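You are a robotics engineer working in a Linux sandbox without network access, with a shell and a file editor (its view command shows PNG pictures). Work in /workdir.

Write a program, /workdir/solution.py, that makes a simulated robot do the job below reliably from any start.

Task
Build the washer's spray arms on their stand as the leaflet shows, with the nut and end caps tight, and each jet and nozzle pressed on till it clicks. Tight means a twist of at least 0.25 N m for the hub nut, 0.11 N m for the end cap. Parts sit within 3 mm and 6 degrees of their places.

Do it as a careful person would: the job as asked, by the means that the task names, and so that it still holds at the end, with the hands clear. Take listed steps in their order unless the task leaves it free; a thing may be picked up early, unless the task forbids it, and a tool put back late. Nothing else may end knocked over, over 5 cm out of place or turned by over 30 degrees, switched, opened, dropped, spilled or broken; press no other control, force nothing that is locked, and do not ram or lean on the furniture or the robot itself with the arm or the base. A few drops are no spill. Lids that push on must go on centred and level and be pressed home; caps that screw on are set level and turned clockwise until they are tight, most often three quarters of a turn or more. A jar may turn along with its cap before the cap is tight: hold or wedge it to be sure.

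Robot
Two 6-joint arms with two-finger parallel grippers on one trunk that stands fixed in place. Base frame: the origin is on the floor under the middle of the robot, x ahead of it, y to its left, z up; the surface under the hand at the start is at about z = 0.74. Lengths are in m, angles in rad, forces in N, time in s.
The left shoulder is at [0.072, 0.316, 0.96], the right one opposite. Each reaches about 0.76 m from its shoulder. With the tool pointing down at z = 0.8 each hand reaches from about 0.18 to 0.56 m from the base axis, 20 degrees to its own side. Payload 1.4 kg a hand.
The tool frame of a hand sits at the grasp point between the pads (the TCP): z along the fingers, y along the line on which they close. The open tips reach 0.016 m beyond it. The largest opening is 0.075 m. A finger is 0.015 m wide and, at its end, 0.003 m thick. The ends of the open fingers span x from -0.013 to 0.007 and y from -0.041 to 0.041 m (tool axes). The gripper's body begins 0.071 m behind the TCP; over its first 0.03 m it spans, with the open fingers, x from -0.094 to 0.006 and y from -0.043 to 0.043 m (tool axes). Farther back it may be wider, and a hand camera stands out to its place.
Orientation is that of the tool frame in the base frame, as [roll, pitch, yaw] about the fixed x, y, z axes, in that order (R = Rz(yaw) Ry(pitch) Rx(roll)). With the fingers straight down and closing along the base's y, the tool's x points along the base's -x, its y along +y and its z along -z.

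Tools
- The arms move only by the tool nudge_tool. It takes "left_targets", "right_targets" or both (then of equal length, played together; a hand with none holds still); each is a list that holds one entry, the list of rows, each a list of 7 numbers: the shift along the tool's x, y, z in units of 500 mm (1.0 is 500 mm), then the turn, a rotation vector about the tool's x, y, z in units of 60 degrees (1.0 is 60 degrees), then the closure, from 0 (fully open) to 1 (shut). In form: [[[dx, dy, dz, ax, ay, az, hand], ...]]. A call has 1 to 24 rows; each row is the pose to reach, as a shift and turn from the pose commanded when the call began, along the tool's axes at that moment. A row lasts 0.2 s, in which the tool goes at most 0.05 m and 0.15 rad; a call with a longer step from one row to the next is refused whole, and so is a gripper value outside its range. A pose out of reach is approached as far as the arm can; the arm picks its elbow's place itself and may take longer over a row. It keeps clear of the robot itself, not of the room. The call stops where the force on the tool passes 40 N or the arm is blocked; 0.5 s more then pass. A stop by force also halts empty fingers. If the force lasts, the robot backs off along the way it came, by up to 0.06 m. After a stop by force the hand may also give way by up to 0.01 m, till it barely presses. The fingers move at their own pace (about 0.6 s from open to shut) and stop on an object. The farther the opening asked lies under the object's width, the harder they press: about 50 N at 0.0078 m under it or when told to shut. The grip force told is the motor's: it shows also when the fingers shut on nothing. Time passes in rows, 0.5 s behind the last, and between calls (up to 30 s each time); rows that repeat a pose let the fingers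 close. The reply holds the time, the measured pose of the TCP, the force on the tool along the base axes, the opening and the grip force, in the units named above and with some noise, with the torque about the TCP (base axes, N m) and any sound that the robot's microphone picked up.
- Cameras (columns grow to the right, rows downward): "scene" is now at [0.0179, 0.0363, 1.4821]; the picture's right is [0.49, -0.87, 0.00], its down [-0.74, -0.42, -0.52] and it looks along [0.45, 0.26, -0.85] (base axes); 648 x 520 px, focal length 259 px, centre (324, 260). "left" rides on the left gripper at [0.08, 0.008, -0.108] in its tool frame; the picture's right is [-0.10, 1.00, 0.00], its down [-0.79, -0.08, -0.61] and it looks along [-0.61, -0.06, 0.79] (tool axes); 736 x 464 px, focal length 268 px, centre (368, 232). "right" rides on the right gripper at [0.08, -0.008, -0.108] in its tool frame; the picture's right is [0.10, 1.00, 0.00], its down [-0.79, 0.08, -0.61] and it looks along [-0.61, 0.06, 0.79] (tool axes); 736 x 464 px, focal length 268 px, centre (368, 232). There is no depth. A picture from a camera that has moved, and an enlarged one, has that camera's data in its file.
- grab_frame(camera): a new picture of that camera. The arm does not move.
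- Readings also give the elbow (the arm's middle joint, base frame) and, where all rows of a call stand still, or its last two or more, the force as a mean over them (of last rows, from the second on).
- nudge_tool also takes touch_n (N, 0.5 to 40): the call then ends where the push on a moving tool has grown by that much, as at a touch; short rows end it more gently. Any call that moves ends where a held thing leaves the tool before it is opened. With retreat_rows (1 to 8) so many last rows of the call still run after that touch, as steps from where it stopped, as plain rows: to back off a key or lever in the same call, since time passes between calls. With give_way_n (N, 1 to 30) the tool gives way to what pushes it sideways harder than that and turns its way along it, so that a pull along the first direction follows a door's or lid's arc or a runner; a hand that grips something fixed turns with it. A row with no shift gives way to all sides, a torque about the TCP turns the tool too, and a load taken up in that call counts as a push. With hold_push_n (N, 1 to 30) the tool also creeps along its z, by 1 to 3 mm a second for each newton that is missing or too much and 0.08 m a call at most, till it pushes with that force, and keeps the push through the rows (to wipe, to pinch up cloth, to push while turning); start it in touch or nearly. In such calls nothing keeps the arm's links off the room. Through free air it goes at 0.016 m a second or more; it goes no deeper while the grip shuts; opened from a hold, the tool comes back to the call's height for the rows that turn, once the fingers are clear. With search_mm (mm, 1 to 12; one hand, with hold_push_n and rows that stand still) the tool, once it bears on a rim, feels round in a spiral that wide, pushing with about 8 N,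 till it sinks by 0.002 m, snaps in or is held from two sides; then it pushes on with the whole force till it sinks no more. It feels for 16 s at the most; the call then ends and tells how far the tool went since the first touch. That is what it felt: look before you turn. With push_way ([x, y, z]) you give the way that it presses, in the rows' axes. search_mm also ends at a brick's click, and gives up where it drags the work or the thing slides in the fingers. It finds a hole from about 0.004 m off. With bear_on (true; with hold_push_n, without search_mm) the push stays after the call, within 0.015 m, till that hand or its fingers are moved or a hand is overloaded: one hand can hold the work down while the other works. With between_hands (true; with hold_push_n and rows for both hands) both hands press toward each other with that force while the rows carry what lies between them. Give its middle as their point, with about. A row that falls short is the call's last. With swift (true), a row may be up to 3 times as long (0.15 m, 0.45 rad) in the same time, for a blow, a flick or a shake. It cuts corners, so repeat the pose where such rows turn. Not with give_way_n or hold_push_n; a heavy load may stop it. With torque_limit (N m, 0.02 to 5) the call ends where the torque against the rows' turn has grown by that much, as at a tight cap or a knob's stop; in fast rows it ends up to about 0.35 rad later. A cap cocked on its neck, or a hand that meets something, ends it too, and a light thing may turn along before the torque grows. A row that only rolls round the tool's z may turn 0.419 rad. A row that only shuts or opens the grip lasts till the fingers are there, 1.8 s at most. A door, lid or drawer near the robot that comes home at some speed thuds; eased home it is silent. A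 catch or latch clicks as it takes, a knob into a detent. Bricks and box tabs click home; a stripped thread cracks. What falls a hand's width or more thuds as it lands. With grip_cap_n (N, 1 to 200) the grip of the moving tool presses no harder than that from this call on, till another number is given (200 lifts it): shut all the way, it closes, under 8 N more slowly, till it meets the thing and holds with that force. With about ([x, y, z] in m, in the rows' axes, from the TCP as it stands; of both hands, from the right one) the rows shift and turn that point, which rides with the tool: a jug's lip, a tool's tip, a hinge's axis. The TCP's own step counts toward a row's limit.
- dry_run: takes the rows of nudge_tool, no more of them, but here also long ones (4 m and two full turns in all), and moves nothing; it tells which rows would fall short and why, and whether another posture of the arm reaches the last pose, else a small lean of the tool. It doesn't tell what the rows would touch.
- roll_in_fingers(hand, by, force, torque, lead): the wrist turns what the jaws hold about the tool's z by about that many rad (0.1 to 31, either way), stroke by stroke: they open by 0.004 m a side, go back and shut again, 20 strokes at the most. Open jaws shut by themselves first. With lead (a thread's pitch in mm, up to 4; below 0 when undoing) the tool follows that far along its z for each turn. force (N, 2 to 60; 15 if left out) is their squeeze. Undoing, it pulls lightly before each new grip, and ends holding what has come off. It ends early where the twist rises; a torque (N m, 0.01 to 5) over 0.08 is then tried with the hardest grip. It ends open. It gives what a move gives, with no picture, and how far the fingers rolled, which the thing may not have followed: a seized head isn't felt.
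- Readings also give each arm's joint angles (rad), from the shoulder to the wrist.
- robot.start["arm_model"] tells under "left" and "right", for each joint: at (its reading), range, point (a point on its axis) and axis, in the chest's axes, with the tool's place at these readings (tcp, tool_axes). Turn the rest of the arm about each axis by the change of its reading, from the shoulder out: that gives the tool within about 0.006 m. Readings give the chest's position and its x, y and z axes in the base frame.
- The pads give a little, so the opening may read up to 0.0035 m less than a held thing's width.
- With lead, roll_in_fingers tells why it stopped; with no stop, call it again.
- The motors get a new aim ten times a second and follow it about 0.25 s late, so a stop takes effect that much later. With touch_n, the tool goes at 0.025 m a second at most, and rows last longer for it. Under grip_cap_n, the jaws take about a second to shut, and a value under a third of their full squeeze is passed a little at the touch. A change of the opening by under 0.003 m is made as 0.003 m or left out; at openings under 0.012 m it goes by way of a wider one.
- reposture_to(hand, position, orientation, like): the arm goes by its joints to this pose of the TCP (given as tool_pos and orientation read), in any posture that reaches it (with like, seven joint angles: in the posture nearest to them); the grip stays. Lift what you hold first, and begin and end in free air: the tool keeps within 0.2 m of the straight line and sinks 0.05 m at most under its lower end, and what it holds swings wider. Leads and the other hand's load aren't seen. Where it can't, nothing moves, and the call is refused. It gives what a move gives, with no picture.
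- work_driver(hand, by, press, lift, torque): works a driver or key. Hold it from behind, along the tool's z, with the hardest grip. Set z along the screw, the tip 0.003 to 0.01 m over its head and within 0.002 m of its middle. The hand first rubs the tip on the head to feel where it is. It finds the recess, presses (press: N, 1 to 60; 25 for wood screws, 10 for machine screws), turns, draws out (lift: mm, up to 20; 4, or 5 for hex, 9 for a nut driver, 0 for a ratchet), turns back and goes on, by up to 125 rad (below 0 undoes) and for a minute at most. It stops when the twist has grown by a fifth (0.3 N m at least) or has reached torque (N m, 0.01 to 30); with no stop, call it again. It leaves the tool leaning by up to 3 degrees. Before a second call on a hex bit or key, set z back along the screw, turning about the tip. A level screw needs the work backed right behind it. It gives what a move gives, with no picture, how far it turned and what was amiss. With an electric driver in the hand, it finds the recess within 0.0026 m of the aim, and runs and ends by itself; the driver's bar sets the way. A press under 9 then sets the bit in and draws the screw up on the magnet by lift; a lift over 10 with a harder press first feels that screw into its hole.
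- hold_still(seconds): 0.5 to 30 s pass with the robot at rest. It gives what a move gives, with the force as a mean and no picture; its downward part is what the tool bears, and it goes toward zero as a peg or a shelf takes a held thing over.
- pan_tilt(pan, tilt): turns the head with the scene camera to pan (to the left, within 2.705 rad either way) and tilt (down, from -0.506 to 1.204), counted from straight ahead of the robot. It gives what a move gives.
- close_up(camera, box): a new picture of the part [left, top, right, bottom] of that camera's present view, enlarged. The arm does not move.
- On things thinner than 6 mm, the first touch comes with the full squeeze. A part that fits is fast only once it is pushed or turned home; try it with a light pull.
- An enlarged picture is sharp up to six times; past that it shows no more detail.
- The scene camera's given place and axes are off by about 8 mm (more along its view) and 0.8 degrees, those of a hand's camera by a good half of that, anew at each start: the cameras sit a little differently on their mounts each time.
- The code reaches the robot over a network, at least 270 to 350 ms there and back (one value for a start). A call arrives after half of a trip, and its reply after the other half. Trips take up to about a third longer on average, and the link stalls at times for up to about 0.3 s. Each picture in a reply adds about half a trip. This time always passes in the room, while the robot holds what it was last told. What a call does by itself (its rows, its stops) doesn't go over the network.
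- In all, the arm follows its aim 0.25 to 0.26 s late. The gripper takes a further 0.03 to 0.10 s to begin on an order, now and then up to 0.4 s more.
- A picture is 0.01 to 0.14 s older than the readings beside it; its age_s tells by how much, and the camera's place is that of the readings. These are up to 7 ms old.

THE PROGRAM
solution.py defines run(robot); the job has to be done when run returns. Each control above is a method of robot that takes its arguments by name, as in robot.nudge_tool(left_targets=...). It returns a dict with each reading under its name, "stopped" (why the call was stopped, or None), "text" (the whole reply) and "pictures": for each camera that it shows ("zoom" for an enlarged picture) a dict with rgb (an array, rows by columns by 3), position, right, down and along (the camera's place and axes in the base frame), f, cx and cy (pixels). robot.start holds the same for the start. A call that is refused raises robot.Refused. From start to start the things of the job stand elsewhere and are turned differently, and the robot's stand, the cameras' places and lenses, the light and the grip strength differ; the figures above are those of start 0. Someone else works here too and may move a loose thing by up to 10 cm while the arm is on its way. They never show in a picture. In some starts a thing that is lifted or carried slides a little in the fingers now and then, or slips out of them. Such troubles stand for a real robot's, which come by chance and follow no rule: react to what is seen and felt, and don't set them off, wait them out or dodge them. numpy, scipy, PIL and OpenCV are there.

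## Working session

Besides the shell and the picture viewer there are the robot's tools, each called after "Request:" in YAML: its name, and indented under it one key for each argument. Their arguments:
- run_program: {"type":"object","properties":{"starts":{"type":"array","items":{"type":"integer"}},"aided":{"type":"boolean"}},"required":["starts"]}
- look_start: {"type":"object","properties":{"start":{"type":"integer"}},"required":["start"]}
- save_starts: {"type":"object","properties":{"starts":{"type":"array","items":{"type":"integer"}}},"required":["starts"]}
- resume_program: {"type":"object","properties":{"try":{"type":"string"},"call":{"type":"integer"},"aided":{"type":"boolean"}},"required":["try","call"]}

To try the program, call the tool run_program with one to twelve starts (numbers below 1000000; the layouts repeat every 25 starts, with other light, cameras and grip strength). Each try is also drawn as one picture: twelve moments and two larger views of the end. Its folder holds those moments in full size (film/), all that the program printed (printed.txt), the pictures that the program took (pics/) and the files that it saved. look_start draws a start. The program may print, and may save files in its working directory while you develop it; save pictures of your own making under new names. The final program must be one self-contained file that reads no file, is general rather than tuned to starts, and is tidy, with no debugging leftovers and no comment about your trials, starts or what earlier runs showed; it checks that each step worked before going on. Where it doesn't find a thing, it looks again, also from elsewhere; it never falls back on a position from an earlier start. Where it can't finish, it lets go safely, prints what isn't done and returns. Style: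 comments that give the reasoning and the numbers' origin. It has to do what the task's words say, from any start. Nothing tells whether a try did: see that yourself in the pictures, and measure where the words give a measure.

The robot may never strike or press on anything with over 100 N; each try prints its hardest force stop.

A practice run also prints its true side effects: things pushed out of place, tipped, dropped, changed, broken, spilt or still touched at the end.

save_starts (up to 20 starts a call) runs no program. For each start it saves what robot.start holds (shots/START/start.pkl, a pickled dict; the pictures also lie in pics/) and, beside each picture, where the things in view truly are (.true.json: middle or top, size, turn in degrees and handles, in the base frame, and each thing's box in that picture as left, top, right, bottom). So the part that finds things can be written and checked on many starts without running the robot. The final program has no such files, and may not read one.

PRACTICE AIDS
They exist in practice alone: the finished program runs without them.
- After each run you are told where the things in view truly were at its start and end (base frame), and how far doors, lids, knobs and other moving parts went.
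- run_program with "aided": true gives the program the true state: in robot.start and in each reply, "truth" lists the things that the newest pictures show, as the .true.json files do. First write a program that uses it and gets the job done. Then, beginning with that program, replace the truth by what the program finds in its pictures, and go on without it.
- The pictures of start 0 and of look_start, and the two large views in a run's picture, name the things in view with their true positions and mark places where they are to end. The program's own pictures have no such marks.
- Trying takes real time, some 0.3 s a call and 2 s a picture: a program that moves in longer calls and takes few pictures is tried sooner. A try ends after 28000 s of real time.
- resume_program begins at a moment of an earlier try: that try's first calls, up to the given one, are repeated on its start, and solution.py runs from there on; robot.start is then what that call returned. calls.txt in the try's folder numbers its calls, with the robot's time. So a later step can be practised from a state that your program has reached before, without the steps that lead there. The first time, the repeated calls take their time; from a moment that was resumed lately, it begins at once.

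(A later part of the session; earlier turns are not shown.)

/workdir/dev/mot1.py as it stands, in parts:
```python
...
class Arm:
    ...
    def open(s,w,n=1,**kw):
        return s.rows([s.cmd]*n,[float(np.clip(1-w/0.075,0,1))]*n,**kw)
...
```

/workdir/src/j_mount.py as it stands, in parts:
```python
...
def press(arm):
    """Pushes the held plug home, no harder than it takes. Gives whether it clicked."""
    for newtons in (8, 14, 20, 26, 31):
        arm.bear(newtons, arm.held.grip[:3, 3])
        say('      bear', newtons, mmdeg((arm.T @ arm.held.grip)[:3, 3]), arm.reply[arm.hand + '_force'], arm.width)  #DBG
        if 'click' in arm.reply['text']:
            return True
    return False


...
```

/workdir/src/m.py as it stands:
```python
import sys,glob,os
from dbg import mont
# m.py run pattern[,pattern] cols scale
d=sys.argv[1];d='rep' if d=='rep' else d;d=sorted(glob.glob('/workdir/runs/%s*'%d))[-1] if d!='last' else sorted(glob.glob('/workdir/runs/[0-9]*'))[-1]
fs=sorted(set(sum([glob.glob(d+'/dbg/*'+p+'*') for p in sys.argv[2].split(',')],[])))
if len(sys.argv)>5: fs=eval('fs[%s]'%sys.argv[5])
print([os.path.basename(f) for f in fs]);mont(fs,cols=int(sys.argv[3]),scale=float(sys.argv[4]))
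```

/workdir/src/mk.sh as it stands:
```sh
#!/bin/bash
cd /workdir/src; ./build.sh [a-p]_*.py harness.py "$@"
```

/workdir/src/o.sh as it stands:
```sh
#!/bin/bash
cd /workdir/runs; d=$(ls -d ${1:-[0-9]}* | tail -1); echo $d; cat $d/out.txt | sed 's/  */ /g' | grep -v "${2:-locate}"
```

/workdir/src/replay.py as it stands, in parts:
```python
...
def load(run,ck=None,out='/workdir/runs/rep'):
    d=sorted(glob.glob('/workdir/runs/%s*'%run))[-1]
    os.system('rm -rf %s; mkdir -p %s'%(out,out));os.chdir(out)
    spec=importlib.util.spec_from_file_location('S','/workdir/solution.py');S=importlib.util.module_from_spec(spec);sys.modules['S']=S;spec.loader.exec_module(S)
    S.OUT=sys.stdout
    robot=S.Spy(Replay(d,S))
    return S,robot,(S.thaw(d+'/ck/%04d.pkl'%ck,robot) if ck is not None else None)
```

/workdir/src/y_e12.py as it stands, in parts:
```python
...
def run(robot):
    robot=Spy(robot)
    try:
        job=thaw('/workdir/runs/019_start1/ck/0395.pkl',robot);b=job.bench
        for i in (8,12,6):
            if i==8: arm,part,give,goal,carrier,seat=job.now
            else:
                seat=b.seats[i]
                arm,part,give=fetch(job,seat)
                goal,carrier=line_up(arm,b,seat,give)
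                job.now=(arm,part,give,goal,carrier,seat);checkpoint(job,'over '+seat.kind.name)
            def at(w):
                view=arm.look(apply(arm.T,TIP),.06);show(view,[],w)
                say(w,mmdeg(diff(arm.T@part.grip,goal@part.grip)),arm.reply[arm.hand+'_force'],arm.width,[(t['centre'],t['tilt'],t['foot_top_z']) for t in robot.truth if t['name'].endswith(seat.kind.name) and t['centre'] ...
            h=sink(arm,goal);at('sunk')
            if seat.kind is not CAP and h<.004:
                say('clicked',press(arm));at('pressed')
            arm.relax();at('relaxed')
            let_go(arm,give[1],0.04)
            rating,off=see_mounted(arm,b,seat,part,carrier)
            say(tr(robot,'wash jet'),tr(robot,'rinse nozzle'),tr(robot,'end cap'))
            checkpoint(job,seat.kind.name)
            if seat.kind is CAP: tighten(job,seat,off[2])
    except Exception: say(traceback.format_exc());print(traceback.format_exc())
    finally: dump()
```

```bash
cd /workdir/src; ./o.sh 021 | cut -c1-230; python m.py 021 '*' 5 0.5
```

```text
021_start1
 sink [ 0.1 -0.4 11.6 -0.1 -0.3 -1.4] 1.3 [0.6, -0.7, 3.5]
 sink [ 0.1 -0.2 9.1 -0.1 -0.3 -1.5] 1.7 [1.4, -0.6, 2.8]
 sink [-0.3 0.3 6.1 -0.1 -0.3 -1.5] 1.8 [0.0, -0.4, 2.7]
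 sink [ 0.7 -0.7 4.7 -0.3 -0.5 -1.5] 3.4 [0.2, -0.2, 2.8]
 sink [ 0.4 -0.2 1.1 -0.1 -0.3 -1.6] 2.7 [-0.5, -0.7, 4.7]
 sink [ 0.5 -0.2 0.9 -0.1 -0.3 -1.7] 5.5 [0.7, -0.1, 5.5]
sunk [ 0.5 -0.2 0.6 -0.1 -0.3 -1.6] [0.7, -0.1, 5.5] 0.0177 [([0.394, -0.034, 0.819], 0, [0.81, 0.828])]
 bear 8 [393. -32.9 806.9] [2.1, -2.9, 13.2] 0.0177
 [404 nudge_tool 815s] {} ['heard: snap']
 bear 14 [392.6 -32.3 804.3] [1.5, -1.9, 17.9] 0.0177
 bear 20 [391.6 -31.3 802.3] [-1.0, -0.6, 22.7] 0.0177
 bear 26 [389.7 -29.7 796.3] [-1.9, 0.4, 27.8] 0.0177
 bear 31 [389.2 -30.2 795.1] [2.6, -3.8, 35.8] 0.0177
clicked False
pressed [ -3.7 2.7 -12.1 0.9 0.6 -1.8] [2.6, -3.8, 35.8] 0.0177 [([0.394, -0.034, 0.817], 0, [0.808, 0.827])]
relaxed [-0.2 -1.2 -1.1 -0.4 -0.8 -1.9] [-8.4, 8.5, 1.0] 0.0177 [([0.395, -0.034, 0.818], 0, [0.809, 0.827])]
 guide 0.91 [ 0.7 -0.2 1.3 -0.1 -0.1 0.5] sd [0.2 0.2 0.7 0.2 0.2 0. ]
 mounted jet 0.89 [-0.3 -0. -0.4 -0.1 0.4 -0.4] [0.53 0.74 0.89 0.76 0.74 0.53 0.38 0.3 0.34 0.38 0.38 0.34 0.19 0.17 0.24 0.28]
[([0.395, -0.034, 0.818], 154.0, [0.809, 0.827])] [] []
=== checkpoint jet call 414 t 828
 inspect nozzle 0.97 [ 0.5 2.4 -2.6] [ 0.0011 -0.0069 -1. ] ground 0.7374
 plan nozzle 11.8 right tilts [50, 35] roomy 1 1 to (array([ 0.2936, -0.5064, 0.7476]), array([0.7071, 0.7071, 0. ]))
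 hover nozzle 0.88 [-0.6 2.1 -0.6 0.8 -0.6 0.2]
 settle [ 4.4 0.1 2.1 -0.1 -0.1 -0. ] [ 0. 0. 0. -0.97 0. -1.56] -> [-1.2 -0.7 1. ]
 settle [-1.2 -0.7 1. 0.1 2.3 -0. ] [0. 0. 0. 0. 0.82 3.6 ] -> [ 0.8 -1.8 1.5]
 settle [ 0.8 -1.8 1.5 -1.7 -0.3 0. ] [0. 0. 0. 0. 0.63 0. ] -> [ 0.3 -1.7 1.4]
 settle [ 0.3 -1.7 1.4 -1.7 -0.4 0. ] [0. 0. 0. 0. 0.53 0. ] -> [ 0.1 -1.3 1.6]
 shut 0.0138 52.1 [ 0.7 0.3 -1.9 1.4 0.1 -2.7]
 grip nozzle 0.7 0.76 change [ 1.7 -0.4 -4. -0.1 3.3 0.2] middle [ 2.3 -0.3 8.5] sd [0.2 0.2 0. 0.2 0.3 1.7] width 0.0138
 grip nozzle 0.31 0.56 change [-1.4 0.2 1.8 -0.5 -3.6 0.5] middle [ 0.6 -0. 10.7] sd [0.1 0.1 0.6 1.3 1.4 0.3] width 0.0138
 put [-4.2 3.7 5.8 2.1 -0.8 -1.1]
 inspect nozzle 0.73 [-11.9 4.3 2.7] [0.7066 0.7077 0.0026] ground 0.7427
 plan nozzle 7.8 right tilts [40, 50] roomy 1 1 to (array([ 0.32, -0.18, 0.74]), array([0., 0., 1.]))
 hover nozzle 0.83 [-1.2 -0.9 -0.4 -0.7 0.6 -0.2]
 settle [ 1.4 0.5 -2.5 0.1 -0.1 -0.1] [ 0.23 0. 0. 0. 0. -0.57] -> [ 0.4 0.6 -2.6]
 shut 0.0138 52.2 [ 2. -1.6 2.4 -0.4 -0.2 0.8]
 grip nozzle 0.48 0.55 change [ 1.3 -0.3 -0.4 0.4 -0.5 -0.6] middle [ 0. -0.2 15.8] sd [0.1 0.1 0.3 1.3 1.3 0.3] width 0.0138
 grip nozzle 0.61 0.78 change [-0.5 0.1 0.3 -0.1 0.1 0.3] middle [-0.5 -0.1 16.1] sd [0.1 0.3 0. 0.2 0.2 1.7] width 0.0138
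 put [-7.5 1.6 1.3 0.7 1.3 -0.4]
 inspect nozzle 0.96 [-6.7 1.2 -2.4] [-0.0121 0.0023 0.9999] ground 0.7375
 plan nozzle 4.1 left tilts [20, 20] roomy 1 1 to None
 hover nozzle 0.91 [ 2.1 2.5 -1.9 -0.2 0.4 -0.2]
 settle [ 2.2 -0.2 1. -0.2 -0. 0. ] [0. 0. 0. 0. 0. 2.42] -> [ 0.1 -0.7 1.4]
 shut 0.0138 51.8 [ 0.2 0.4 -2.2 0.4 -0.9 -2.5]
 grip nozzle 0.31 0.62 change [-0.6 -0.2 -1.2 -0.3 -0.8 0.1] middle [-3.1 -0.2 10.9] sd [0.1 0.3 0.3 0.3 0.3 1.5] width 0.0138
 guide 0.85 [ 1.9 -5.5 -1.7 0.4 -0.2 -2.4] sd [0.1 0.2 0.4 0.2 0.2 0.1]
 grip nozzle 0.28 0.61 change [-0.1 0.1 0.1 -0.2 0. 0. ] middle [-3.1 -0.2 10.9] sd [0.3 0.2 0.3 0.3 0.3 1.5] width 0.0138
 guide 0.83 [-0.3 0. -0.8 0.2 0.2 0. ] sd [0.1 0.2 0.2 0.2 0.1 0.1]
 lined up [-0.4 0.2 13.6 -0.2 0.3 0.4]
=== checkpoint over nozzle call 470 t 948
 sink [-0.1 0. 11.7 -0.2 0.2 0.4] 1.1 [-0.6, 0.4, 3.5]
 sink [ 1.4 -0.7 8.7 -0.4 -0.3 0.4] 1.1 [0.9, -0.2, 3.2]
 sink [ 0.6 -0.1 7.3 -0.4 -0.2 0.4] 2.8 [0.6, -1.6, 6.0]
 sink [ 0.5 -0.4 6. -0.4 -0.3 0.4] 4.7 [3.9, -1.7, 8.3]
 sink [ 0.5 -0.4 5.6 -0.4 -0.3 0.4] 7.3 [5.7, -3.2, 10.4]
sunk [ 0.7 -0.5 5.2 -0.4 -0.3 0.4] [5.7, -3.2, 10.4] 0.0138 [([0.478, 0.091, 0.856], 3, [0.846, 0.865])]
relaxed [ 0.3 -0.3 5.7 -0.5 -0.4 0.4] [0.6, 0.2, 3.3] 0.0138 [([0.478, 0.091, 0.856], 3, [0.846, 0.865])]
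 guide 0.85 [ 0.3 -0.6 1.3 -0.3 -0.3 -0.4] sd [0.1 0.3 0.4 0.4 0.2 0.1]
 mounted nozzle 0.84 [-0.3 0.3 5.3 -1.9 -1.3 -0. ] [0.22 0.24 0.35 0.34 0.26 0.22 0.23 0.4 0.68 0.83 0.82 0.39 0.22 0.24 0.21 0.18]
[([0.394, -0.034, 0.818], 154.0, [0.809, 0.827])] [([0.478, 0.091, 0.856], 59.0, [0.847, 0.865])] []
=== checkpoint nozzle call 482 t 961
 inspect end cap 0.86 [-2.3 0.2 1.8] [-0.0205 -0.0094 0.9997] ground 0.7495
 plan end cap 3.8 left tilts [16, 15] roomy 1 1 to None
 hover end cap 0.89 [-0.3 1.2 -0.5 -0.1 -0.1 0.3]
 shut 0.0268 51.9 [ 0.4 -0.4 -2.1 0. -0.1 -0.2]
 grip end cap 0.84 0.89 change [ 0.8 -0.2 2.4 0.3 0.6 -0.1] middle [ 0.3 -0.1 12.9] sd [0.1 0.1 0.1 0.2 0.1 1.2] width 0.0268
 guide 0.33 [-2.1 0.4 -0.4 0.2 -0.3 -3.1] sd [0.7 0.4 1.4 0.4 0.4 0.3]
Traceback (most recent call last):
 File "solution.py", line 1674, in run
 goal,carrier=line_up(arm,b,seat,give)
 ~~~~~~~^^^^^^^^^^^^^^^^^
 File "solution.py", line 1459, in line_up
 carrier, close = see_seat(arm, bench, seat)
 ~~~~~~~~^^^^^^^^^^^^^^^^^^
 File "solution.py", line 1431, in see_seat
 raise Trouble('the stand is not where it was')
<run_path>.Trouble: the stand is not where it was

['0402_001_sunk.jpg', '0408_002_pressed.jpg', '0410_003_relaxed.jpg', '0414_004_seat_0.91.jpg', '0414_006_seat_0.91.jpg', '0414_008_mounted_jet_0.89.jpg', '0419_010_inspect_nozzle_0.97.jpg', '0422_012_hover_nozzle_0.88.jpg', '0430_014_grip_nozzle_0.70.jpg', '0433_016_grip_nozzle_0.31.jpg', '0438_018_inspect_nozzle_0.73.jpg', '0441_020_hover_nozzle_0.83.jpg', '0446_022_grip_nozzle_0.48.jpg', '0448_024_grip_nozzle_0.61.jpg', '0453_026_inspect_nozzle_0.96.jpg', '0458_028_hover_nozzle_0.91.jpg', '0463_030_grip_nozzle_0.31.jpg', '0466_032_seat_0.85.jpg', '0466_034_seat_0.85.jpg', '0467_036_grip_nozzle_0.28.jpg', '0470_038_seat_0.83.jpg',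 '0470_040_seat_0.83.jpg', '0476_042_sunk.jpg', '0478_043_relaxed.jpg', '0482_044_seat_0.85.jpg', '0482_046_seat_0.85.jpg', '0482_048_mounted_nozzle_0.84.jpg', '0484_050_inspect_end_cap_0.86.jpg', '0487_052_hover_end_cap_0.89.jpg', '0491_054_grip_end_cap_0.84.jpg', '0495_056_badseat.jpg', '0495_057_badseat.jpg']
```

View /workdir/pics/a.png

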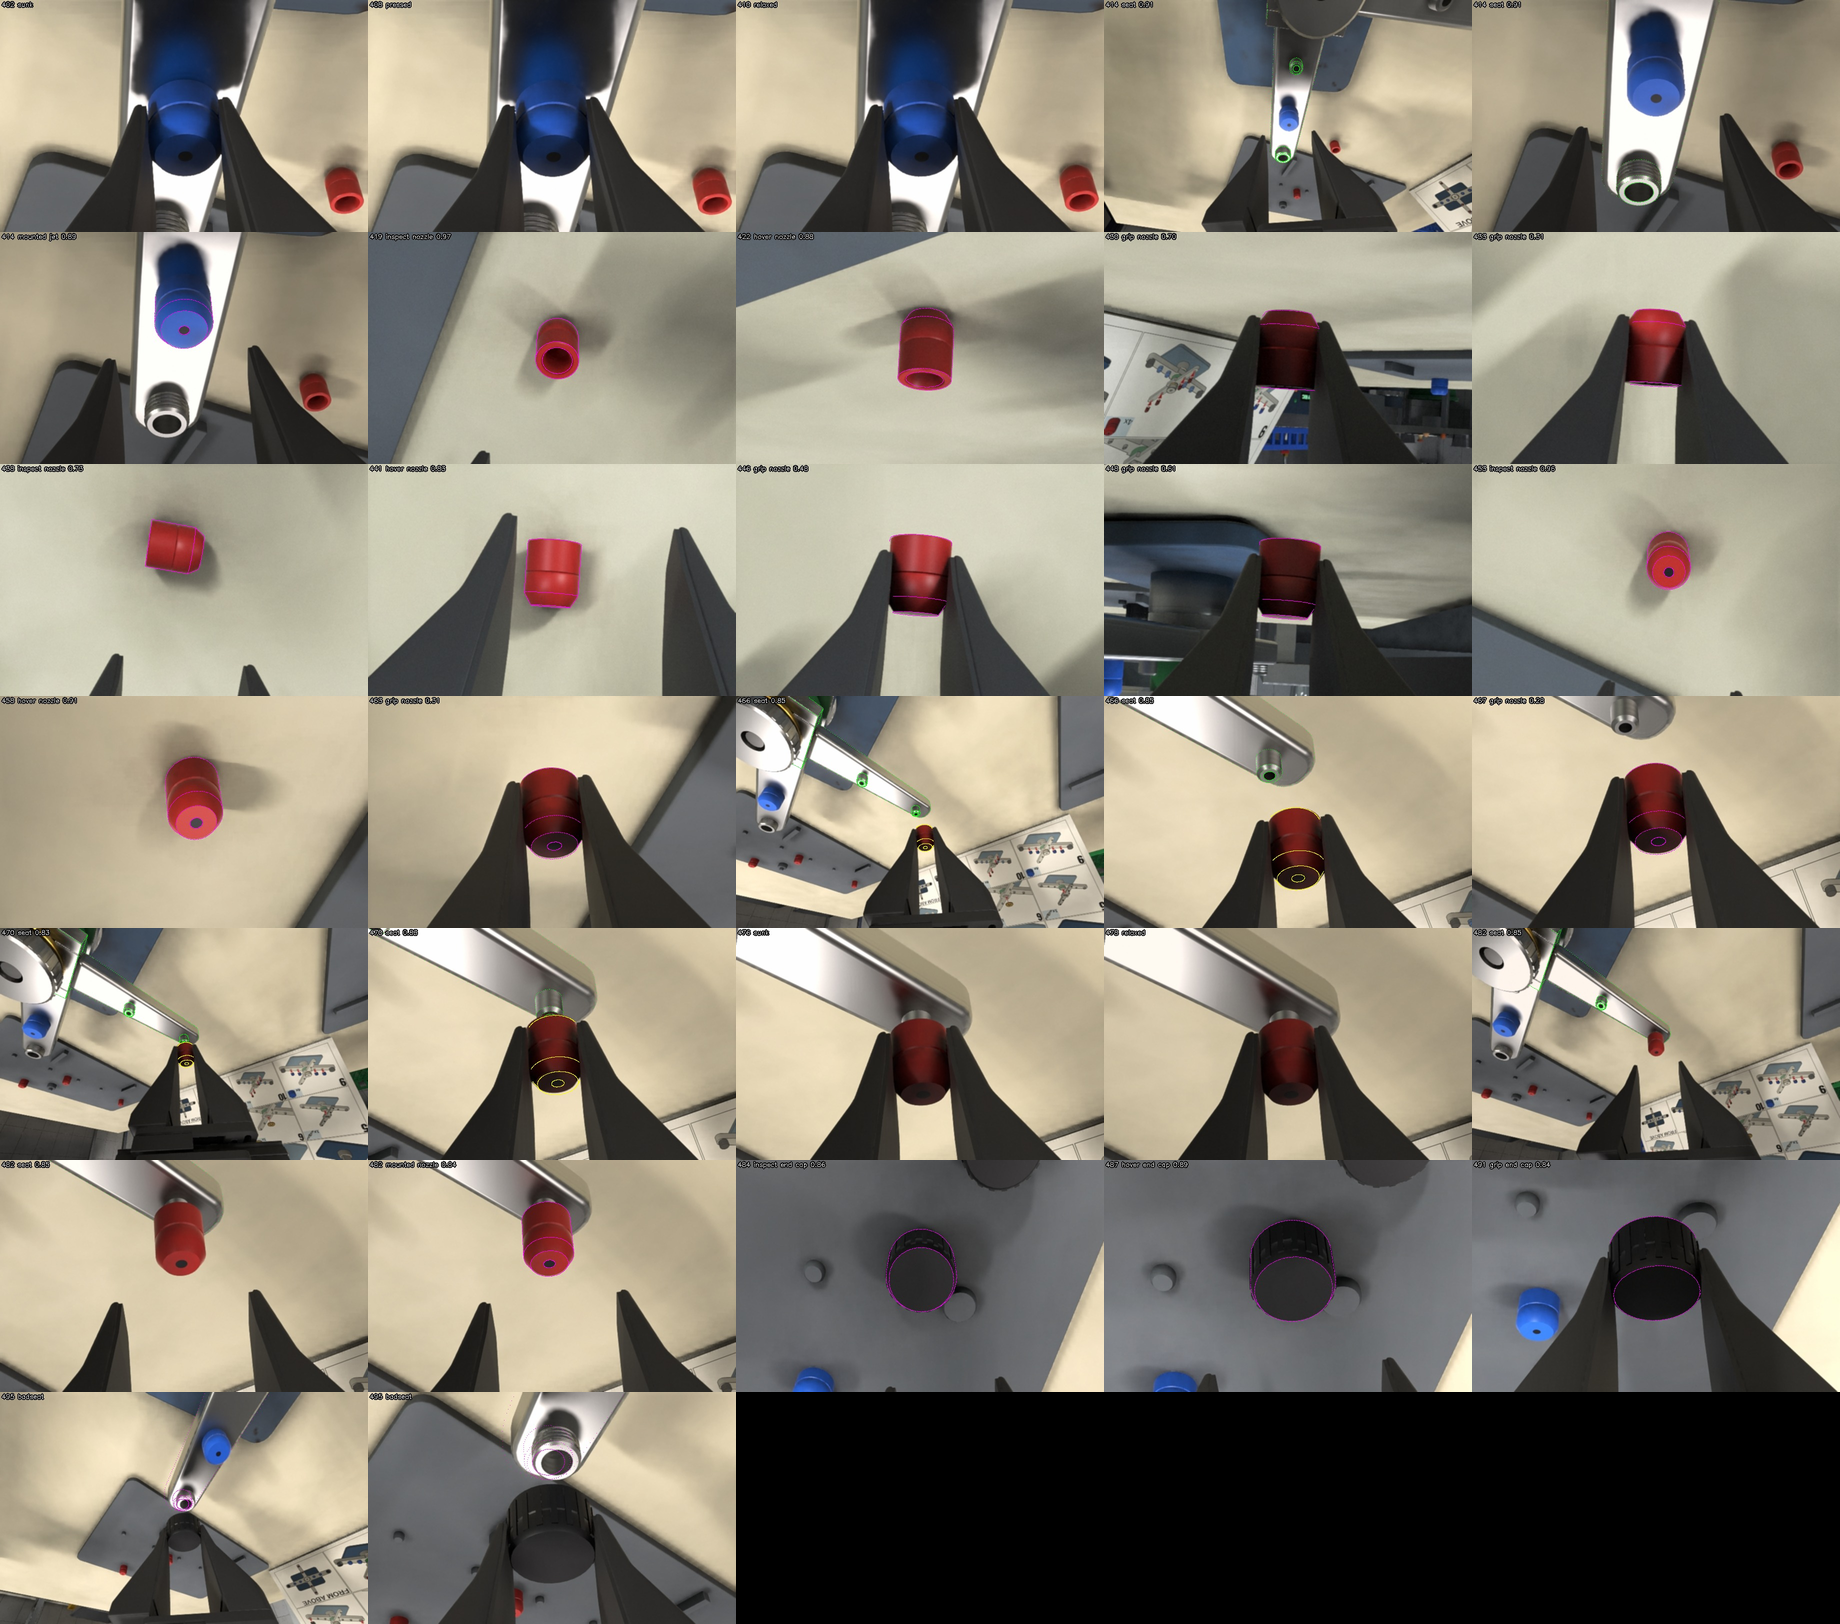

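```bash
cd /workdir/src; sed -i "s/if 'click' in arm.reply\['text'\]:/if 'snap' in arm.reply['text'] or 'click' in arm.reply['text']:/; s/for newtons in (8, 14, 20, 26, 31):/for newtons in (5, 9, 13, 17, 21, 26, 31):/" j_mount.py
python - <<'E'
s=open('y_e12.py').read()
s=s.replace("019_start1/ck/0395","021_start1/ck/0470").replace("(8,12,6)","(12,13,14)").replace("if i==8","if i==12").replace("h<.004","h<.0065")
open('y_e13.py','w').write(s)
E
./mk.sh x_truth.py y_e13.py; python m.py 021 '0495*' 2 1.2
```

```text
['0495_056_badseat.jpg', '0495_057_badseat.jpg']
```

Request:
resume_program:
  try: "021_start1"
  call: 470
  aided: true

```text
start 1: the program ran to its end; ended at 1075 s after 86 calls; force stops 0; side effects: none; picture: runs/022_start1/film.png
truly, at the start (base frame, m): arm stand middle [0.458, 0.048, 0.802], turned 108.0 degrees; bearing ring middle [0.542, 0.449, 0.752], turned -14.0 degrees; wash arm middle [0.545, 0.29, 0.772], turned 0.0 degrees; arm spacer middle [0.718, -0.311, 0.757], turned 24.0 degrees; rinse arm middle [0.545, -0.17, 0.768], turned 0.0 degrees; thrust washer middle [0.505, -0.3, 0.76], turned -90.0 degrees; hub nut middle [0.38, -0.277, 0.758], turned 39.0 degrees; end cap middle [0.41, 0.42, 0.757], turned -90.0 degrees; end cap middle [0.46, 0.4, 0.757], turned -141.0 degrees; wash jet middle [0.333, 0.431, 0.749], turned 56.0 degrees; wash jet middle [0.47, 0.355, 0.757], turned -90.0 degrees; wash jet middle [0.674, 0.444, 0.757], turned -60.0 degrees; rinse nozzle middle [0.458, -0.324, 0.757], turned -103.0 degrees; rinse nozzle middle [0.507, -0.097, 0.749], turned 66.0 degrees; rinse nozzle middle [0.51, -0.238, 0.757], turned -84.0 degrees; rinse nozzle middle [0.673, -0.251, 0.757], turned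 -102.0 degrees
truly, at the end (base frame, m): arm stand middle [0.364, 0.059, 0.802], turned 109.0 degrees; bearing ring middle [0.364, 0.061, 0.784], turned -76.0 degrees; wash arm middle [0.365, 0.06, 0.804], turned -72.0 degrees; arm spacer middle [0.364, 0.059, 0.818], turned 97.0 degrees; rinse arm middle [0.364, 0.059, 0.838], turned 16.0 degrees; thrust washer middle [0.364, 0.058, 0.843], turned -58.0 degrees; hub nut middle [0.364, 0.059, 0.855], turned 158.0 degrees; end cap middle [0.41, 0.42, 0.757], turned -90.0 degrees; end cap middle [0.46, 0.4, 0.757], turned -141.0 degrees; wash jet middle [0.333, 0.431, 0.749], turned 56.0 degrees; wash jet middle [0.395, -0.034, 0.818], turned 154.0 degrees; wash jet middle [0.53, 0.355, 0.757], turned -90.0 degrees; wash jet middle [0.674, 0.444, 0.757], turned -60.0 degrees; rinse nozzle middle [0.305, 0.042, 0.851], turned -37.0 degrees; rinse nozzle middle [0.478, 0.092, 0.851], turned 59.0 degrees; rinse nozzle middle [0.275, -0.147, 0.748], turned 43.0 degrees
```

View /workdir/pics/a.png

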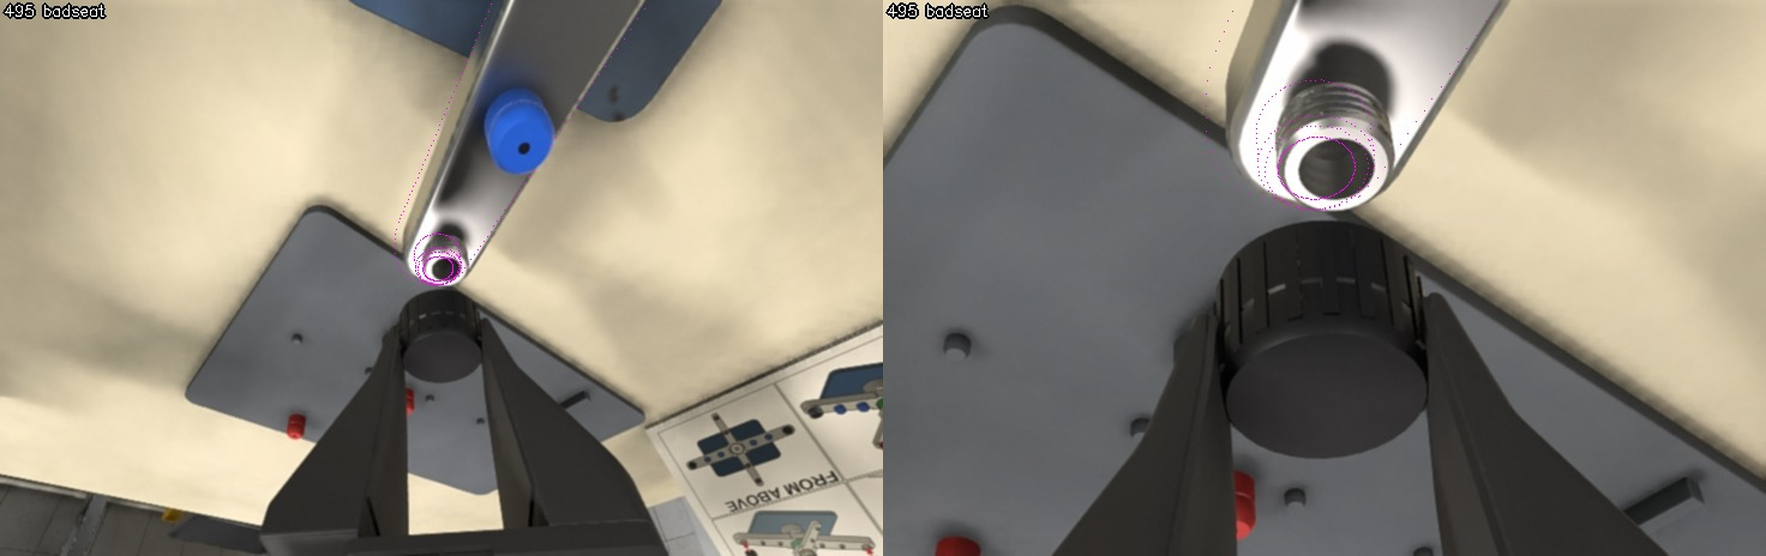

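```bash
cd /workdir/src; ./o.sh 022 'locate\|settle' | cut -c1-200
```

```text
022_start1
 sink [-0.3 0.1 11.8 -0.2 0.2 0.5] 1.2 [0.2, 1.5, 3.6]
 sink [-0.3 0.2 9.1 -0.3 0.1 0.4] 1.5 [0.1, 0.0, 3.3]
 sink [ 0. 0.2 7.9 -0.3 -0. 0.4] 3.3 [1.3, -1.0, 4.5]
 sink [ 0.3 0.1 6.3 -0.4 -0.2 0.5] 4.7 [3.4, -1.0, 7.9]
 sink [ 0.5 -0. 5.4 -0.4 -0.3 0.5] 6.8 [5.1, -1.7, 10.7]
sunk [ 0.5 -0. 5.3 -0.4 -0.3 0.5] [5.1, -1.7, 10.7] 0.0138 [([0.478, 0.092, 0.856], 1, [0.847, 0.865])]
 bear 5 [477.9 91.6 843.6] [1.6, -0.7, 9.4] 0.0138
 bear 9 [477.5 91.7 842.8] [-0.4, 0.3, 11.8] 0.0138
 bear 13 [477. 92. 841.2] [0.4, 0.3, 14.8] 0.0138
 [480 nudge_tool 963s] {} ['heard: snap']
 bear 17 [476.7 92.3 836.3] [0.5, -0.9, 19.2] 0.0138
clicked True
pressed [-1.8 1.3 -3.7 -0.1 0.3 0.4] [0.5, -0.9, 19.2] 0.0138 [([0.478, 0.092, 0.85], 1, [0.841, 0.859])]
relaxed [ 0.3 0.1 0.3 -0.4 -0.3 0.4] [-2.5, 1.5, 2.2] 0.0138 [([0.478, 0.092, 0.85], 1, [0.841, 0.86])]
 guide 0.85 [ 0.4 -0.3 1.6 -0.2 -0.3 -0.1] sd [0.1 0.3 0.4 0.4 0.2 0.1]
 mounted nozzle 0.81 [-0.3 0.4 -0.4 -0.5 -0.4 0.1] [0.26 0.43 0.69 0.83 0.81 0.42 0.24 0.26 0.24 0.18 0.13 0.14 0.09 0.16 0.16 0.19]
[([0.394, -0.034, 0.818], 154.0, [0.809, 0.827])] [([0.478, 0.092, 0.851], 59.0, [0.841, 0.86])] []
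=== checkpoint nozzle call 487 t 970
 inspect nozzle 0.95 [-1.5 1.3 -1. ] [-0.0078 0.0075 0.9999] ground 0.747
 plan nozzle 4.2 right tilts [20, 20] roomy 1 1 to None
 hover nozzle 0.93 [ 1.3 1.4 -0.3 0. 0. 0. ]
 shut 0.014 51.6 [-3.9 1.5 -2.1 0.3 0.1 -2.5]
 grip nozzle 0.66 0.78 change [ 0.7 -0.2 -0.5 0.1 0.5 -0. ] middle [-8.6 -0.2 13.4] sd [0.2 0.1 0.2 0.3 0.3 1.5] width 0.0138
 guide 0.88 [ 3.3 -2.5 -2.4 -0.3 -0.4 -2.8] sd [0. 0.1 0.1 0.2 0.1 0.1]
 grip nozzle 0.69 0.74 change [-0.3 -0.1 1.1 0.2 -0.6 -0.1] middle [-8.8 -0.3 14.4] sd [0.1 0.2 0.2 0.3 0.3 1.5] width 0.0138
 guide 0.88 [-1.1 0.2 1.4 -0.4 -0.3 0.1] sd [0. 0.1 0.1 0.3 0.1 0.1]
 lined up [-0.3 -0.2 9.1 0.7 0.7 -3.7]
=== checkpoint over nozzle call 512 t 1014
 sink [-0. -0.1 10.7 0.8 0.6 -3.7] 5.0 [10.2, 11.0, 0.8]
sunk [-0. -0.3 10.7 0.8 0.6 -3.8] [10.2, 11.0, 0.8] 0.0138 [([0.478, 0.092, 0.851], 1, [0.841, 0.86]), ([0.423, 0.075, 0.862], 1, [0.853, 0.871])]
relaxed [-2. -1.4 8.3 0.5 0.9 -3.8] [5.7, 6.0, 2.0] 0.0138 [([0.478, 0.092, 0.851], 1, [0.841, 0.86]), ([0.422, 0.074, 0.861], 1, [0.851, 0.87])]
 [517 nudge_tool 1019s] {} ['heard: thud']
 guide 0.87 [-0.7 1.2 -1.1 -0.5 -0.4 0. ] sd [0.1 0.1 0.2 0.3 0.2 0.1]
 mounted nozzle 0.09 [ 0. 0.1 8. 0.3 0.2 -0. ] [-0.03 -0.03 -0.01 -0.01 0. 0.02 0.06 0.05 0.01 0.03 0.09 0.09 0.08 0.07 0.03 0.03]
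[([0.395, -0.034, 0.818], 154.0, [0.809, 0.827])] [([0.478, 0.092, 0.851], 59.0, [0.841, 0.86])] []
=== checkpoint nozzle call 520 t 1021
 inspect nozzle 0.88 [1.7 0.6 0.7] [-0.0147 0.0103 0.9998] ground 0.7486
 plan nozzle 4.0 right tilts [21, 20] roomy 1 1 to None
 hover nozzle 0.85 [ 0.5 -0.7 -0.3 0. 0. -0.2]
 shut 0.0138 51.5 [-5.3 3.2 -1.9 -0.3 0.7 2.2]
 grip nozzle 0.68 0.8 change [ 1.2 -0.1 0.3 0.1 2.3 0. ] middle [-9.7 -0.1 14.4] sd [0.2 0.1 0.2 0.3 0.2 1.5] width 0.0138
 guide 0.83 [ 1.8 1.6 -3.2 -0.5 0.1 -2.6] sd [0.2 0.1 0.2 0.2 0.1 0.1]
 grip nozzle 0.62 0.64 change [-0.1 -0.2 0.3 -0.1 0. -0. ] middle [-9.8 -0.3 14.7] sd [0.2 0.2 0.2 0.3 0.3 1.6] width 0.0138
 guide 0.8 [ 0.3 0.3 2. -0. -0. 0.1] sd [0.2 0.1 0.1 0.2 0.1 0.1]
 lined up [-0.8 -0.6 12.3 -0.1 -0.4 0.2]
=== checkpoint over nozzle call 541 t 1054
 sink [ 0.2 0.3 12.2 0.1 -0.7 0.2] 3.2 [4.6, 7.8, 0.8]
 sink [-0.4 -0.6 9.5 0.1 -0.7 0.2] 3.7 [4.3, 6.4, -0.7]
 sink [-0.3 -0.5 7.5 0.3 -0.8 0.2] 4.9 [4.0, 6.3, 0.5]
 sink [ 0. -0.1 5.8 0.6 -1. 0.2] 6.5 [3.8, 5.4, 0.5]
sunk [-0.1 -0.2 5.8 0.6 -1. 0.2] [3.8, 5.4, 0.5] 0.0138 [([0.304, 0.041, 0.858], 1, [0.849, 0.867]), ([0.478, 0.092, 0.851], 1, [0.841, 0.86])]
 bear 5 [304.6 43. 844.2] [0.3, 0.2, 7.5] 0.0138
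 bear 9 [303.7 43.1 842.6] [1.0, -2.0, 11.7] 0.0138
 [549 nudge_tool 1067s] {} ['heard: snap']
 bear 13 [303.5 42.4 838.5] [2.1, 0.3, 15.6] 0.0138
clicked True
pressed [-2.5 0.3 -2.7 0.1 -0.6 0.4] [2.1, 0.3, 15.6] 0.0138 [([0.304, 0.042, 0.851], 2, [0.842, 0.861]), ([0.478, 0.092, 0.851], 1, [0.842, 0.86])]
relaxed [-1.5 1.6 -1.2 0.5 -0.8 0.3] [-0.2, 0.8, 2.0] 0.0138 [([0.305, 0.042, 0.851], 2, [0.842, 0.861]), ([0.478, 0.092, 0.851], 1, [0.842, 0.86])]
 guide 0.83 [-3.8 2.6 -1.7 0.1 -0.1 0.3] sd [0.2 0.1 0.2 0.2 0.2 0.1]
 mounted nozzle 0.73 [-0.3 -0.1 0.8 -0.7 1.5 -0. ] [0.1 0.21 0.41 0.73 0.73 0.55 0.29 0.27 0.25 0.18 0.13 0.15 0.17 0.15 0.18 0.22]
[([0.395, -0.034, 0.818], 154.0, [0.809, 0.827])] [([0.305, 0.042, 0.851], -37.0, [0.842, 0.861]), ([0.478, 0.092, 0.851], 59.0, [0.841, 0.86])] []
=== checkpoint nozzle call 556 t 1074
```

```bash
cd /workdir/src; ./o.sh 022 'locate' | cut -c1-200 | sed -n 17,62p; python - <<'E'
import pickle,numpy as np
np.set_printoptions(precision=2,suppress=True,linewidth=200)
L=pickle.load(open('/workdir/runs/022_start1/log.pkl','rb'))
for n,name,kw,r in L:
    if 490<=n<=516 or 522<=n<=546:
        print(n,name,len(kw.get('right_targets',[[]])[0]),r.get('right_tool_pos'),np.round(np.array(r.get('right_joint angles',[0]))*57.3,1),r.get('right_force'))
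E
python m.py 022 '*' 6 0.42
```

```text
 mounted nozzle 0.81 [-0.3 0.4 -0.4 -0.5 -0.4 0.1] [0.26 0.43 0.69 0.83 0.81 0.42 0.24 0.26 0.24 0.18 0.13 0.14 0.09 0.16 0.16 0.19]
[([0.394, -0.034, 0.818], 154.0, [0.809, 0.827])] [([0.478, 0.092, 0.851], 59.0, [0.841, 0.86])] []
=== checkpoint nozzle call 487 t 970
 inspect nozzle 0.95 [-1.5 1.3 -1. ] [-0.0078 0.0075 0.9999] ground 0.747
 plan nozzle 4.2 right tilts [20, 20] roomy 1 1 to None
 hover nozzle 0.93 [ 1.3 1.4 -0.3 0. 0. 0. ]
 settle [ 8.6 1.8 1.9 0.5 -1.5 0. ] [ 0. 0. 0. -1.94 0. 0.75] -> [8.3 1.6 1.9]
 settle [ 8.3 1.6 1.9 0.4 -1.4 0. ] [ 0. 0. 0. -1.87 0. 0.51] -> [8.1 1.6 2. ]
 settle [ 8.1 1.6 2. 0.4 -1.3 0. ] [ 0. 0. 0. -1.83 0. 0.55] -> [7.9 1.6 2. ]
 settle [ 7.9 1.6 2. 0.3 -1.3 0. ] [ 0. 0. 0. -1.78 0. 0.66] -> [7.5 1.4 1.9]
 shut 0.014 51.6 [-3.9 1.5 -2.1 0.3 0.1 -2.5]
 grip nozzle 0.66 0.78 change [ 0.7 -0.2 -0.5 0.1 0.5 -0. ] middle [-8.6 -0.2 13.4] sd [0.2 0.1 0.2 0.3 0.3 1.5] width 0.0138
 guide 0.88 [ 3.3 -2.5 -2.4 -0.3 -0.4 -2.8] sd [0. 0.1 0.1 0.2 0.1 0.1]
 grip nozzle 0.69 0.74 change [-0.3 -0.1 1.1 0.2 -0.6 -0.1] middle [-8.8 -0.3 14.4] sd [0.1 0.2 0.2 0.3 0.3 1.5] width 0.0138
 settle [ 4.1 -2.4 4.7 -0.4 -0.7 -0. ] [ 0. -0.58 0. 0. 1.39 0. ] -> [0.5 0.7 4.3]
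 guide 0.88 [-1.1 0.2 1.4 -0.4 -0.3 0.1] sd [0. 0.1 0.1 0.3 0.1 0.1]
 settle [-0.6 1.4 4.4 -0. 0. 0. ] [ 0. -0.47 0. 0. 0. 2. ] -> [-0.3 0.8 3.7]
 settle [-0.3 0.8 3.7 -0.4 -0.4 0. ] [0. 0. 0. 0. 0. 0.87] -> [0.3 0.2 2.9]
 lined up [-0.3 -0.2 9.1 0.7 0.7 -3.7]
=== checkpoint over nozzle call 512 t 1014
 sink [-0. -0.1 10.7 0.8 0.6 -3.7] 5.0 [10.2, 11.0, 0.8]
sunk [-0. -0.3 10.7 0.8 0.6 -3.8] [10.2, 11.0, 0.8] 0.0138 [([0.478, 0.092, 0.851], 1, [0.841, 0.86]), ([0.423, 0.075, 0.862], 1, [0.853, 0.871])]
relaxed [-2. -1.4 8.3 0.5 0.9 -3.8] [5.7, 6.0, 2.0] 0.0138 [([0.478, 0.092, 0.851], 1, [0.841, 0.86]), ([0.422, 0.074, 0.861], 1, [0.851, 0.87])]
 [517 nudge_tool 1019s] {} ['heard: thud']
 guide 0.87 [-0.7 1.2 -1.1 -0.5 -0.4 0. ] sd [0.1 0.1 0.2 0.3 0.2 0.1]
 mounted nozzle 0.09 [ 0. 0.1 8. 0.3 0.2 -0. ] [-0.03 -0.03 -0.01 -0.01 0. 0.02 0.06 0.05 0.01 0.03 0.09 0.09 0.08 0.07 0.03 0.03]
[([0.395, -0.034, 0.818], 154.0, [0.809, 0.827])] [([0.478, 0.092, 0.851], 59.0, [0.841, 0.86])] []
=== checkpoint nozzle call 520 t 1021
 inspect nozzle 0.88 [1.7 0.6 0.7] [-0.0147 0.0103 0.9998] ground 0.7486
 plan nozzle 4.0 right tilts [21, 20] roomy 1 1 to None
 hover nozzle 0.85 [ 0.5 -0.7 -0.3 0. 0. -0.2]
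 settle [ 9.8 -1. 1.8 -0.2 -1.7 0. ] [ 0. 0. 0. -2.22 0. -0.73] -> [ 9.4 -0.9 1.8]
 settle [ 9.4 -0.9 1.8 0.1 -1.6 -0. ] [ 0. 0. 0. -2.13 0. -0.68] -> [ 9. -0.6 2.1]
 settle [ 9. -0.6 2.1 0.3 -1.5 -0. ] [ 0. 0. 0. -2.02 0. -0.28] -> [ 9.1 -0.7 2.4]
 settle [ 9.1 -0.7 2.4 0.4 -1.6 -0. ] [ 0. 0. 0. -2.04 0. -0.36] -> [ 9.1 -0.5 2.3]
 shut 0.0138 51.5 [-5.3 3.2 -1.9 -0.3 0.7 2.2]
 grip nozzle 0.68 0.8 change [ 1.2 -0.1 0.3 0.1 2.3 0. ] middle [-9.7 -0.1 14.4] sd [0.2 0.1 0.2 0.3 0.2 1.5] width 0.0138
 guide 0.83 [ 1.8 1.6 -3.2 -0.5 0.1 -2.6] sd [0.2 0.1 0.2 0.2 0.1 0.1]
 grip nozzle 0.62 0.64 change [-0.1 -0.2 0.3 -0.1 0. -0. ] middle [-9.8 -0.3 14.7] sd [0.2 0.2 0.2 0.3 0.3 1.6] width 0.0138
 settle [ 3.9 -1.4 1.3 -0.2 -0.7 -0. ] [ 0. -0.48 0. 0. 1.2 0. ] -> [ 0.4 0.4 -1. ]
 guide 0.8 [ 0.3 0.3 2. -0. -0. 0.1] sd [0.2 0.1 0.1 0.2 0.1 0.1]
 lined up [-0.8 -0.6 12.3 -0.1 -0.4 0.2]
=== checkpoint over nozzle call 541 t 1054
 sink [ 0.2 0.3 12.2 0.1 -0.7 0.2] 3.2 [4.6, 7.8, 0.8]
 sink [-0.4 -0.6 9.5 0.1 -0.7 0.2] 3.7 [4.3, 6.4, -0.7]
 sink [-0.3 -0.5 7.5 0.3 -0.8 0.2] 4.9 [4.0, 6.3, 0.5]
490 nudge_tool 1 [0.5164, -0.2335, 0.8312] [ 7.6 46.3  0.  72.8 48.8 88.3  1. ] [2.3, 0.3, 3.4]
491 close_up 0 None [0.] None
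492 nudge_tool 1 [0.5162, -0.2335, 0.831] [ 7.6 46.4  0.  72.8 48.8 88.3  1. ] [0.9, -0.5, 2.6]
493 nudge_tool 8 [0.498, -0.2419, 0.8093] [ 7.7 40.7  0.  88.3 35.7 92.4  7.2] [10.2, 0.7, -1.8]
494 close_up 0 None [0.] None
495 nudge_tool 7 [0.4977, -0.2409, 0.7609] [ 8.2 46.3  0.  90.6 28.2 93.4  7.1] [1.2, -0.8, 8.3]
496 nudge_tool 3 [0.498, -0.2407, 0.7609] [ 8.3 46.3  0.  90.6 28.1 93.5  7.5] [0.4, -2.0, 9.5]
497 nudge_tool 3 [0.4982, -0.2406, 0.7608] [ 8.3 46.3  0.  90.7 28.  93.5  7.8] [0.6, -1.2, 10.1]
498 nudge_tool 3 [0.4987, -0.2406, 0.761] [ 8.3 46.3  0.  90.6 27.9 93.7  8.3] [-3.5, -1.9, 11.9]
499 nudge_tool 3 [0.4988, -0.2404, 0.7609] [ 8.3 46.2  0.  90.9 27.6 93.8  8.7] [-0.1, -1.4, 14.0]
500 nudge_tool 1 [0.5022, -0.2377, 0.7603] [ 8.5 46.1  0.  91.2 26.3 93.9  9.9] [-0.1, -1.1, 12.5]
501 nudge_tool 6 [0.496, -0.2386, 0.7924] [ 8.5 42.2  0.  89.9 32.9 93.9 10.2] [-0.3, -1.4, -2.9]
502 close_up 0 None [0.] None
503 nudge_tool 15 [0.4146, 0.0619, 0.8923] [ 44.9  54.6   0.   44.   66.6  84.5 -13.7] [-10.7, -10.0, -3.0]
504 close_up 0 None [0.] None
505 close_up 0 None [0.] None
506 close_up 0 None [0.] None
507 nudge_tool 5 [0.4214, 0.058, 0.8658] [ 44.3  55.4   0.   48.4  61.7  84.9 -14.5] [0.2, 0.9, 2.9]
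508 nudge_tool 3 [0.4247, 0.0552, 0.8667] [ 44.2  55.3   0.   48.5  61.5  86.2 -14.6] [3.7, 4.0, -2.2]
509 close_up 0 None [0.] None
510 close_up 0 None [0.] None
511 nudge_tool 3 [0.424, 0.0557, 0.8685] [ 44.2  55.1   0.   48.5  61.5  86.5 -11.9] [4.0, 2.8, -2.2]
512 nudge_tool 3 [0.4233, 0.0565, 0.869] [ 44.2  55.    0.   48.5  61.5  86.4 -10.7] [4.6, 5.9, -2.4]
513 nudge_tool 2 [0.4234, 0.0563, 0.8701] [ 44.2  54.7   0.   48.8  61.3  86.5 -10.7] [10.2, 11.0, 0.8]
514 close_up 0 None [0.] None
515 nudge_tool 3 [0.4209, 0.0558, 0.8679] [ 44.3  54.8   0.   49.1  61.4  86.2 -10.6] [5.7, 6.0, 2.0]
516 close_up 0 None [0.] None
522 close_up 0 None [0.] None
523 nudge_tool 1 [0.4669, -0.3287, 0.827] [-4.1 46.1  0.  75.1 58.5 90.1  0.8] [10.8, -1.2, -1.1]
524 nudge_tool 9 [0.4475, -0.3207, 0.8132] [ -2.3  29.9   0.  105.5  29.6  96.2  17.5] [7.8, -1.2, -1.5]
525 close_up 0 None [0.] None
526 nudge_tool 7 [0.4446, -0.3206, 0.7607] [ -2.1  36.7   0.  108.7  20.3  96.8  17.4] [-0.5, -0.6, 8.7]
527 nudge_tool 3 [0.445, -0.3207, 0.7607] [ -2.   36.7   0.  108.7  20.1  96.8  16.7] [0.1, -1.0, 9.4]
528 nudge_tool 3 [0.4453, -0.3208, 0.7604] [ -2.   36.7   0.  108.7  20.   96.8  16.1] [0.6, -0.2, 10.4]
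529 nudge_tool 3 [0.4454, -0.3209, 0.7604] [ -1.9  36.7   0.  108.7  20.   96.8  15.9] [-0.8, -0.5, 10.2]
530 nudge_tool 3 [0.4455, -0.3209, 0.7604] [ -1.9  36.7   0.  108.8  19.9  96.8  15.7] [-1.4, -0.4, 9.9]
531 nudge_tool 1 [0.4487, -0.3176, 0.7603] [ -1.6  36.7   0.  108.9  19.   96.3  15.5] [0.4, 0.6, 8.1]
532 nudge_tool 6 [0.4438, -0.3192, 0.7965] [ -1.6  31.5   0.  107.3  26.4  97.   15.4] [2.0, -0.2, -4.1]
533 close_up 0 None [0.] None
534 nudge_tool 18 [0.2942, 0.0185, 0.8952] [54.1 23.4  0.  95.2 44.9 93.5  9. ] [-0.5, -0.6, 2.8]
535 close_up 0 None [0.] None
536 close_up 0 None [0.] None
537 close_up 0 None [0.] None
538 nudge_tool 5 [0.2993, 0.023, 0.8676] [54.2 26.5  0.  97.2 39.7 93.8  8.3] [-0.8, 1.3, 3.4]
539 nudge_tool 3 [0.3027, 0.0214, 0.87] [54.1 26.   0.  97.3 39.5 94.9  8.3] [4.0, 6.7, -0.4]
540 close_up 0 None [0.] None
541 close_up 0 None [0.] None
542 nudge_tool 2 [0.3034, 0.0224, 0.8701] [54.1 26.   0.  97.4 39.1 94.9  8.3] [4.6, 7.8, 0.8]
543 nudge_tool 2 [0.3028, 0.0215, 0.8673] [54.1 26.   0.  98.2 38.4 94.9  8.3] [4.3, 6.4, -0.7]
544 nudge_tool 2 [0.3029, 0.0215, 0.8652] [54.1 26.   0.  98.7 37.6 94.9  8.3] [4.0, 6.3, 0.5]
545 nudge_tool 2 [0.3032, 0.0219, 0.8634] [54.1 26.   0.  99.1 36.9 94.9  8.3] [3.8, 5.4, 0.5]
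546 close_up 0 None [0.] None
['0476_001_sunk.jpg', '0481_002_pressed.jpg', '0483_003_relaxed.jpg', '0487_004_seat_0.85.jpg', '0487_006_seat_0.85.jpg', '0487_008_mounted_nozzle_0.81.jpg', '0491_010_inspect_nozzle_0.95.jpg', '0494_012_hover_nozzle_0.93.jpg', '0502_014_grip_nozzle_0.66.jpg', '0505_016_seat_0.88.jpg', '0505_018_seat_0.88.jpg', '0506_020_grip_nozzle_0.69.jpg', '0510_022_seat_0.88.jpg', '0510_024_seat_0.88.jpg', '0514_026_sunk.jpg', '0516_027_relaxed.jpg', '0520_028_seat_0.87.jpg', '0520_030_seat_0.87.jpg', '0520_032_mounted_nozzle_0.09.jpg', '0522_034_inspect_nozzle_0.88.jpg', '0525_036_hover_nozzle_0.85.jpg', '0533_038_grip_nozzle_0.68.jpg', '0536_040_seat_0.83.jpg', '0536_042_seat_0.83.jpg', '0537_044_grip_nozzle_0.62.jpg', '0541_046_seat_0.80.jpg', '0541_048_seat_0.80.jpg', '0546_050_sunk.jpg', '0550_051_pressed.jpg', '0552_052_relaxed.jpg', '0556_053_seat_0.83.jpg', '0556_055_seat_0.83.jpg', '0556_057_mounted_nozzle_0.73.jpg']
```

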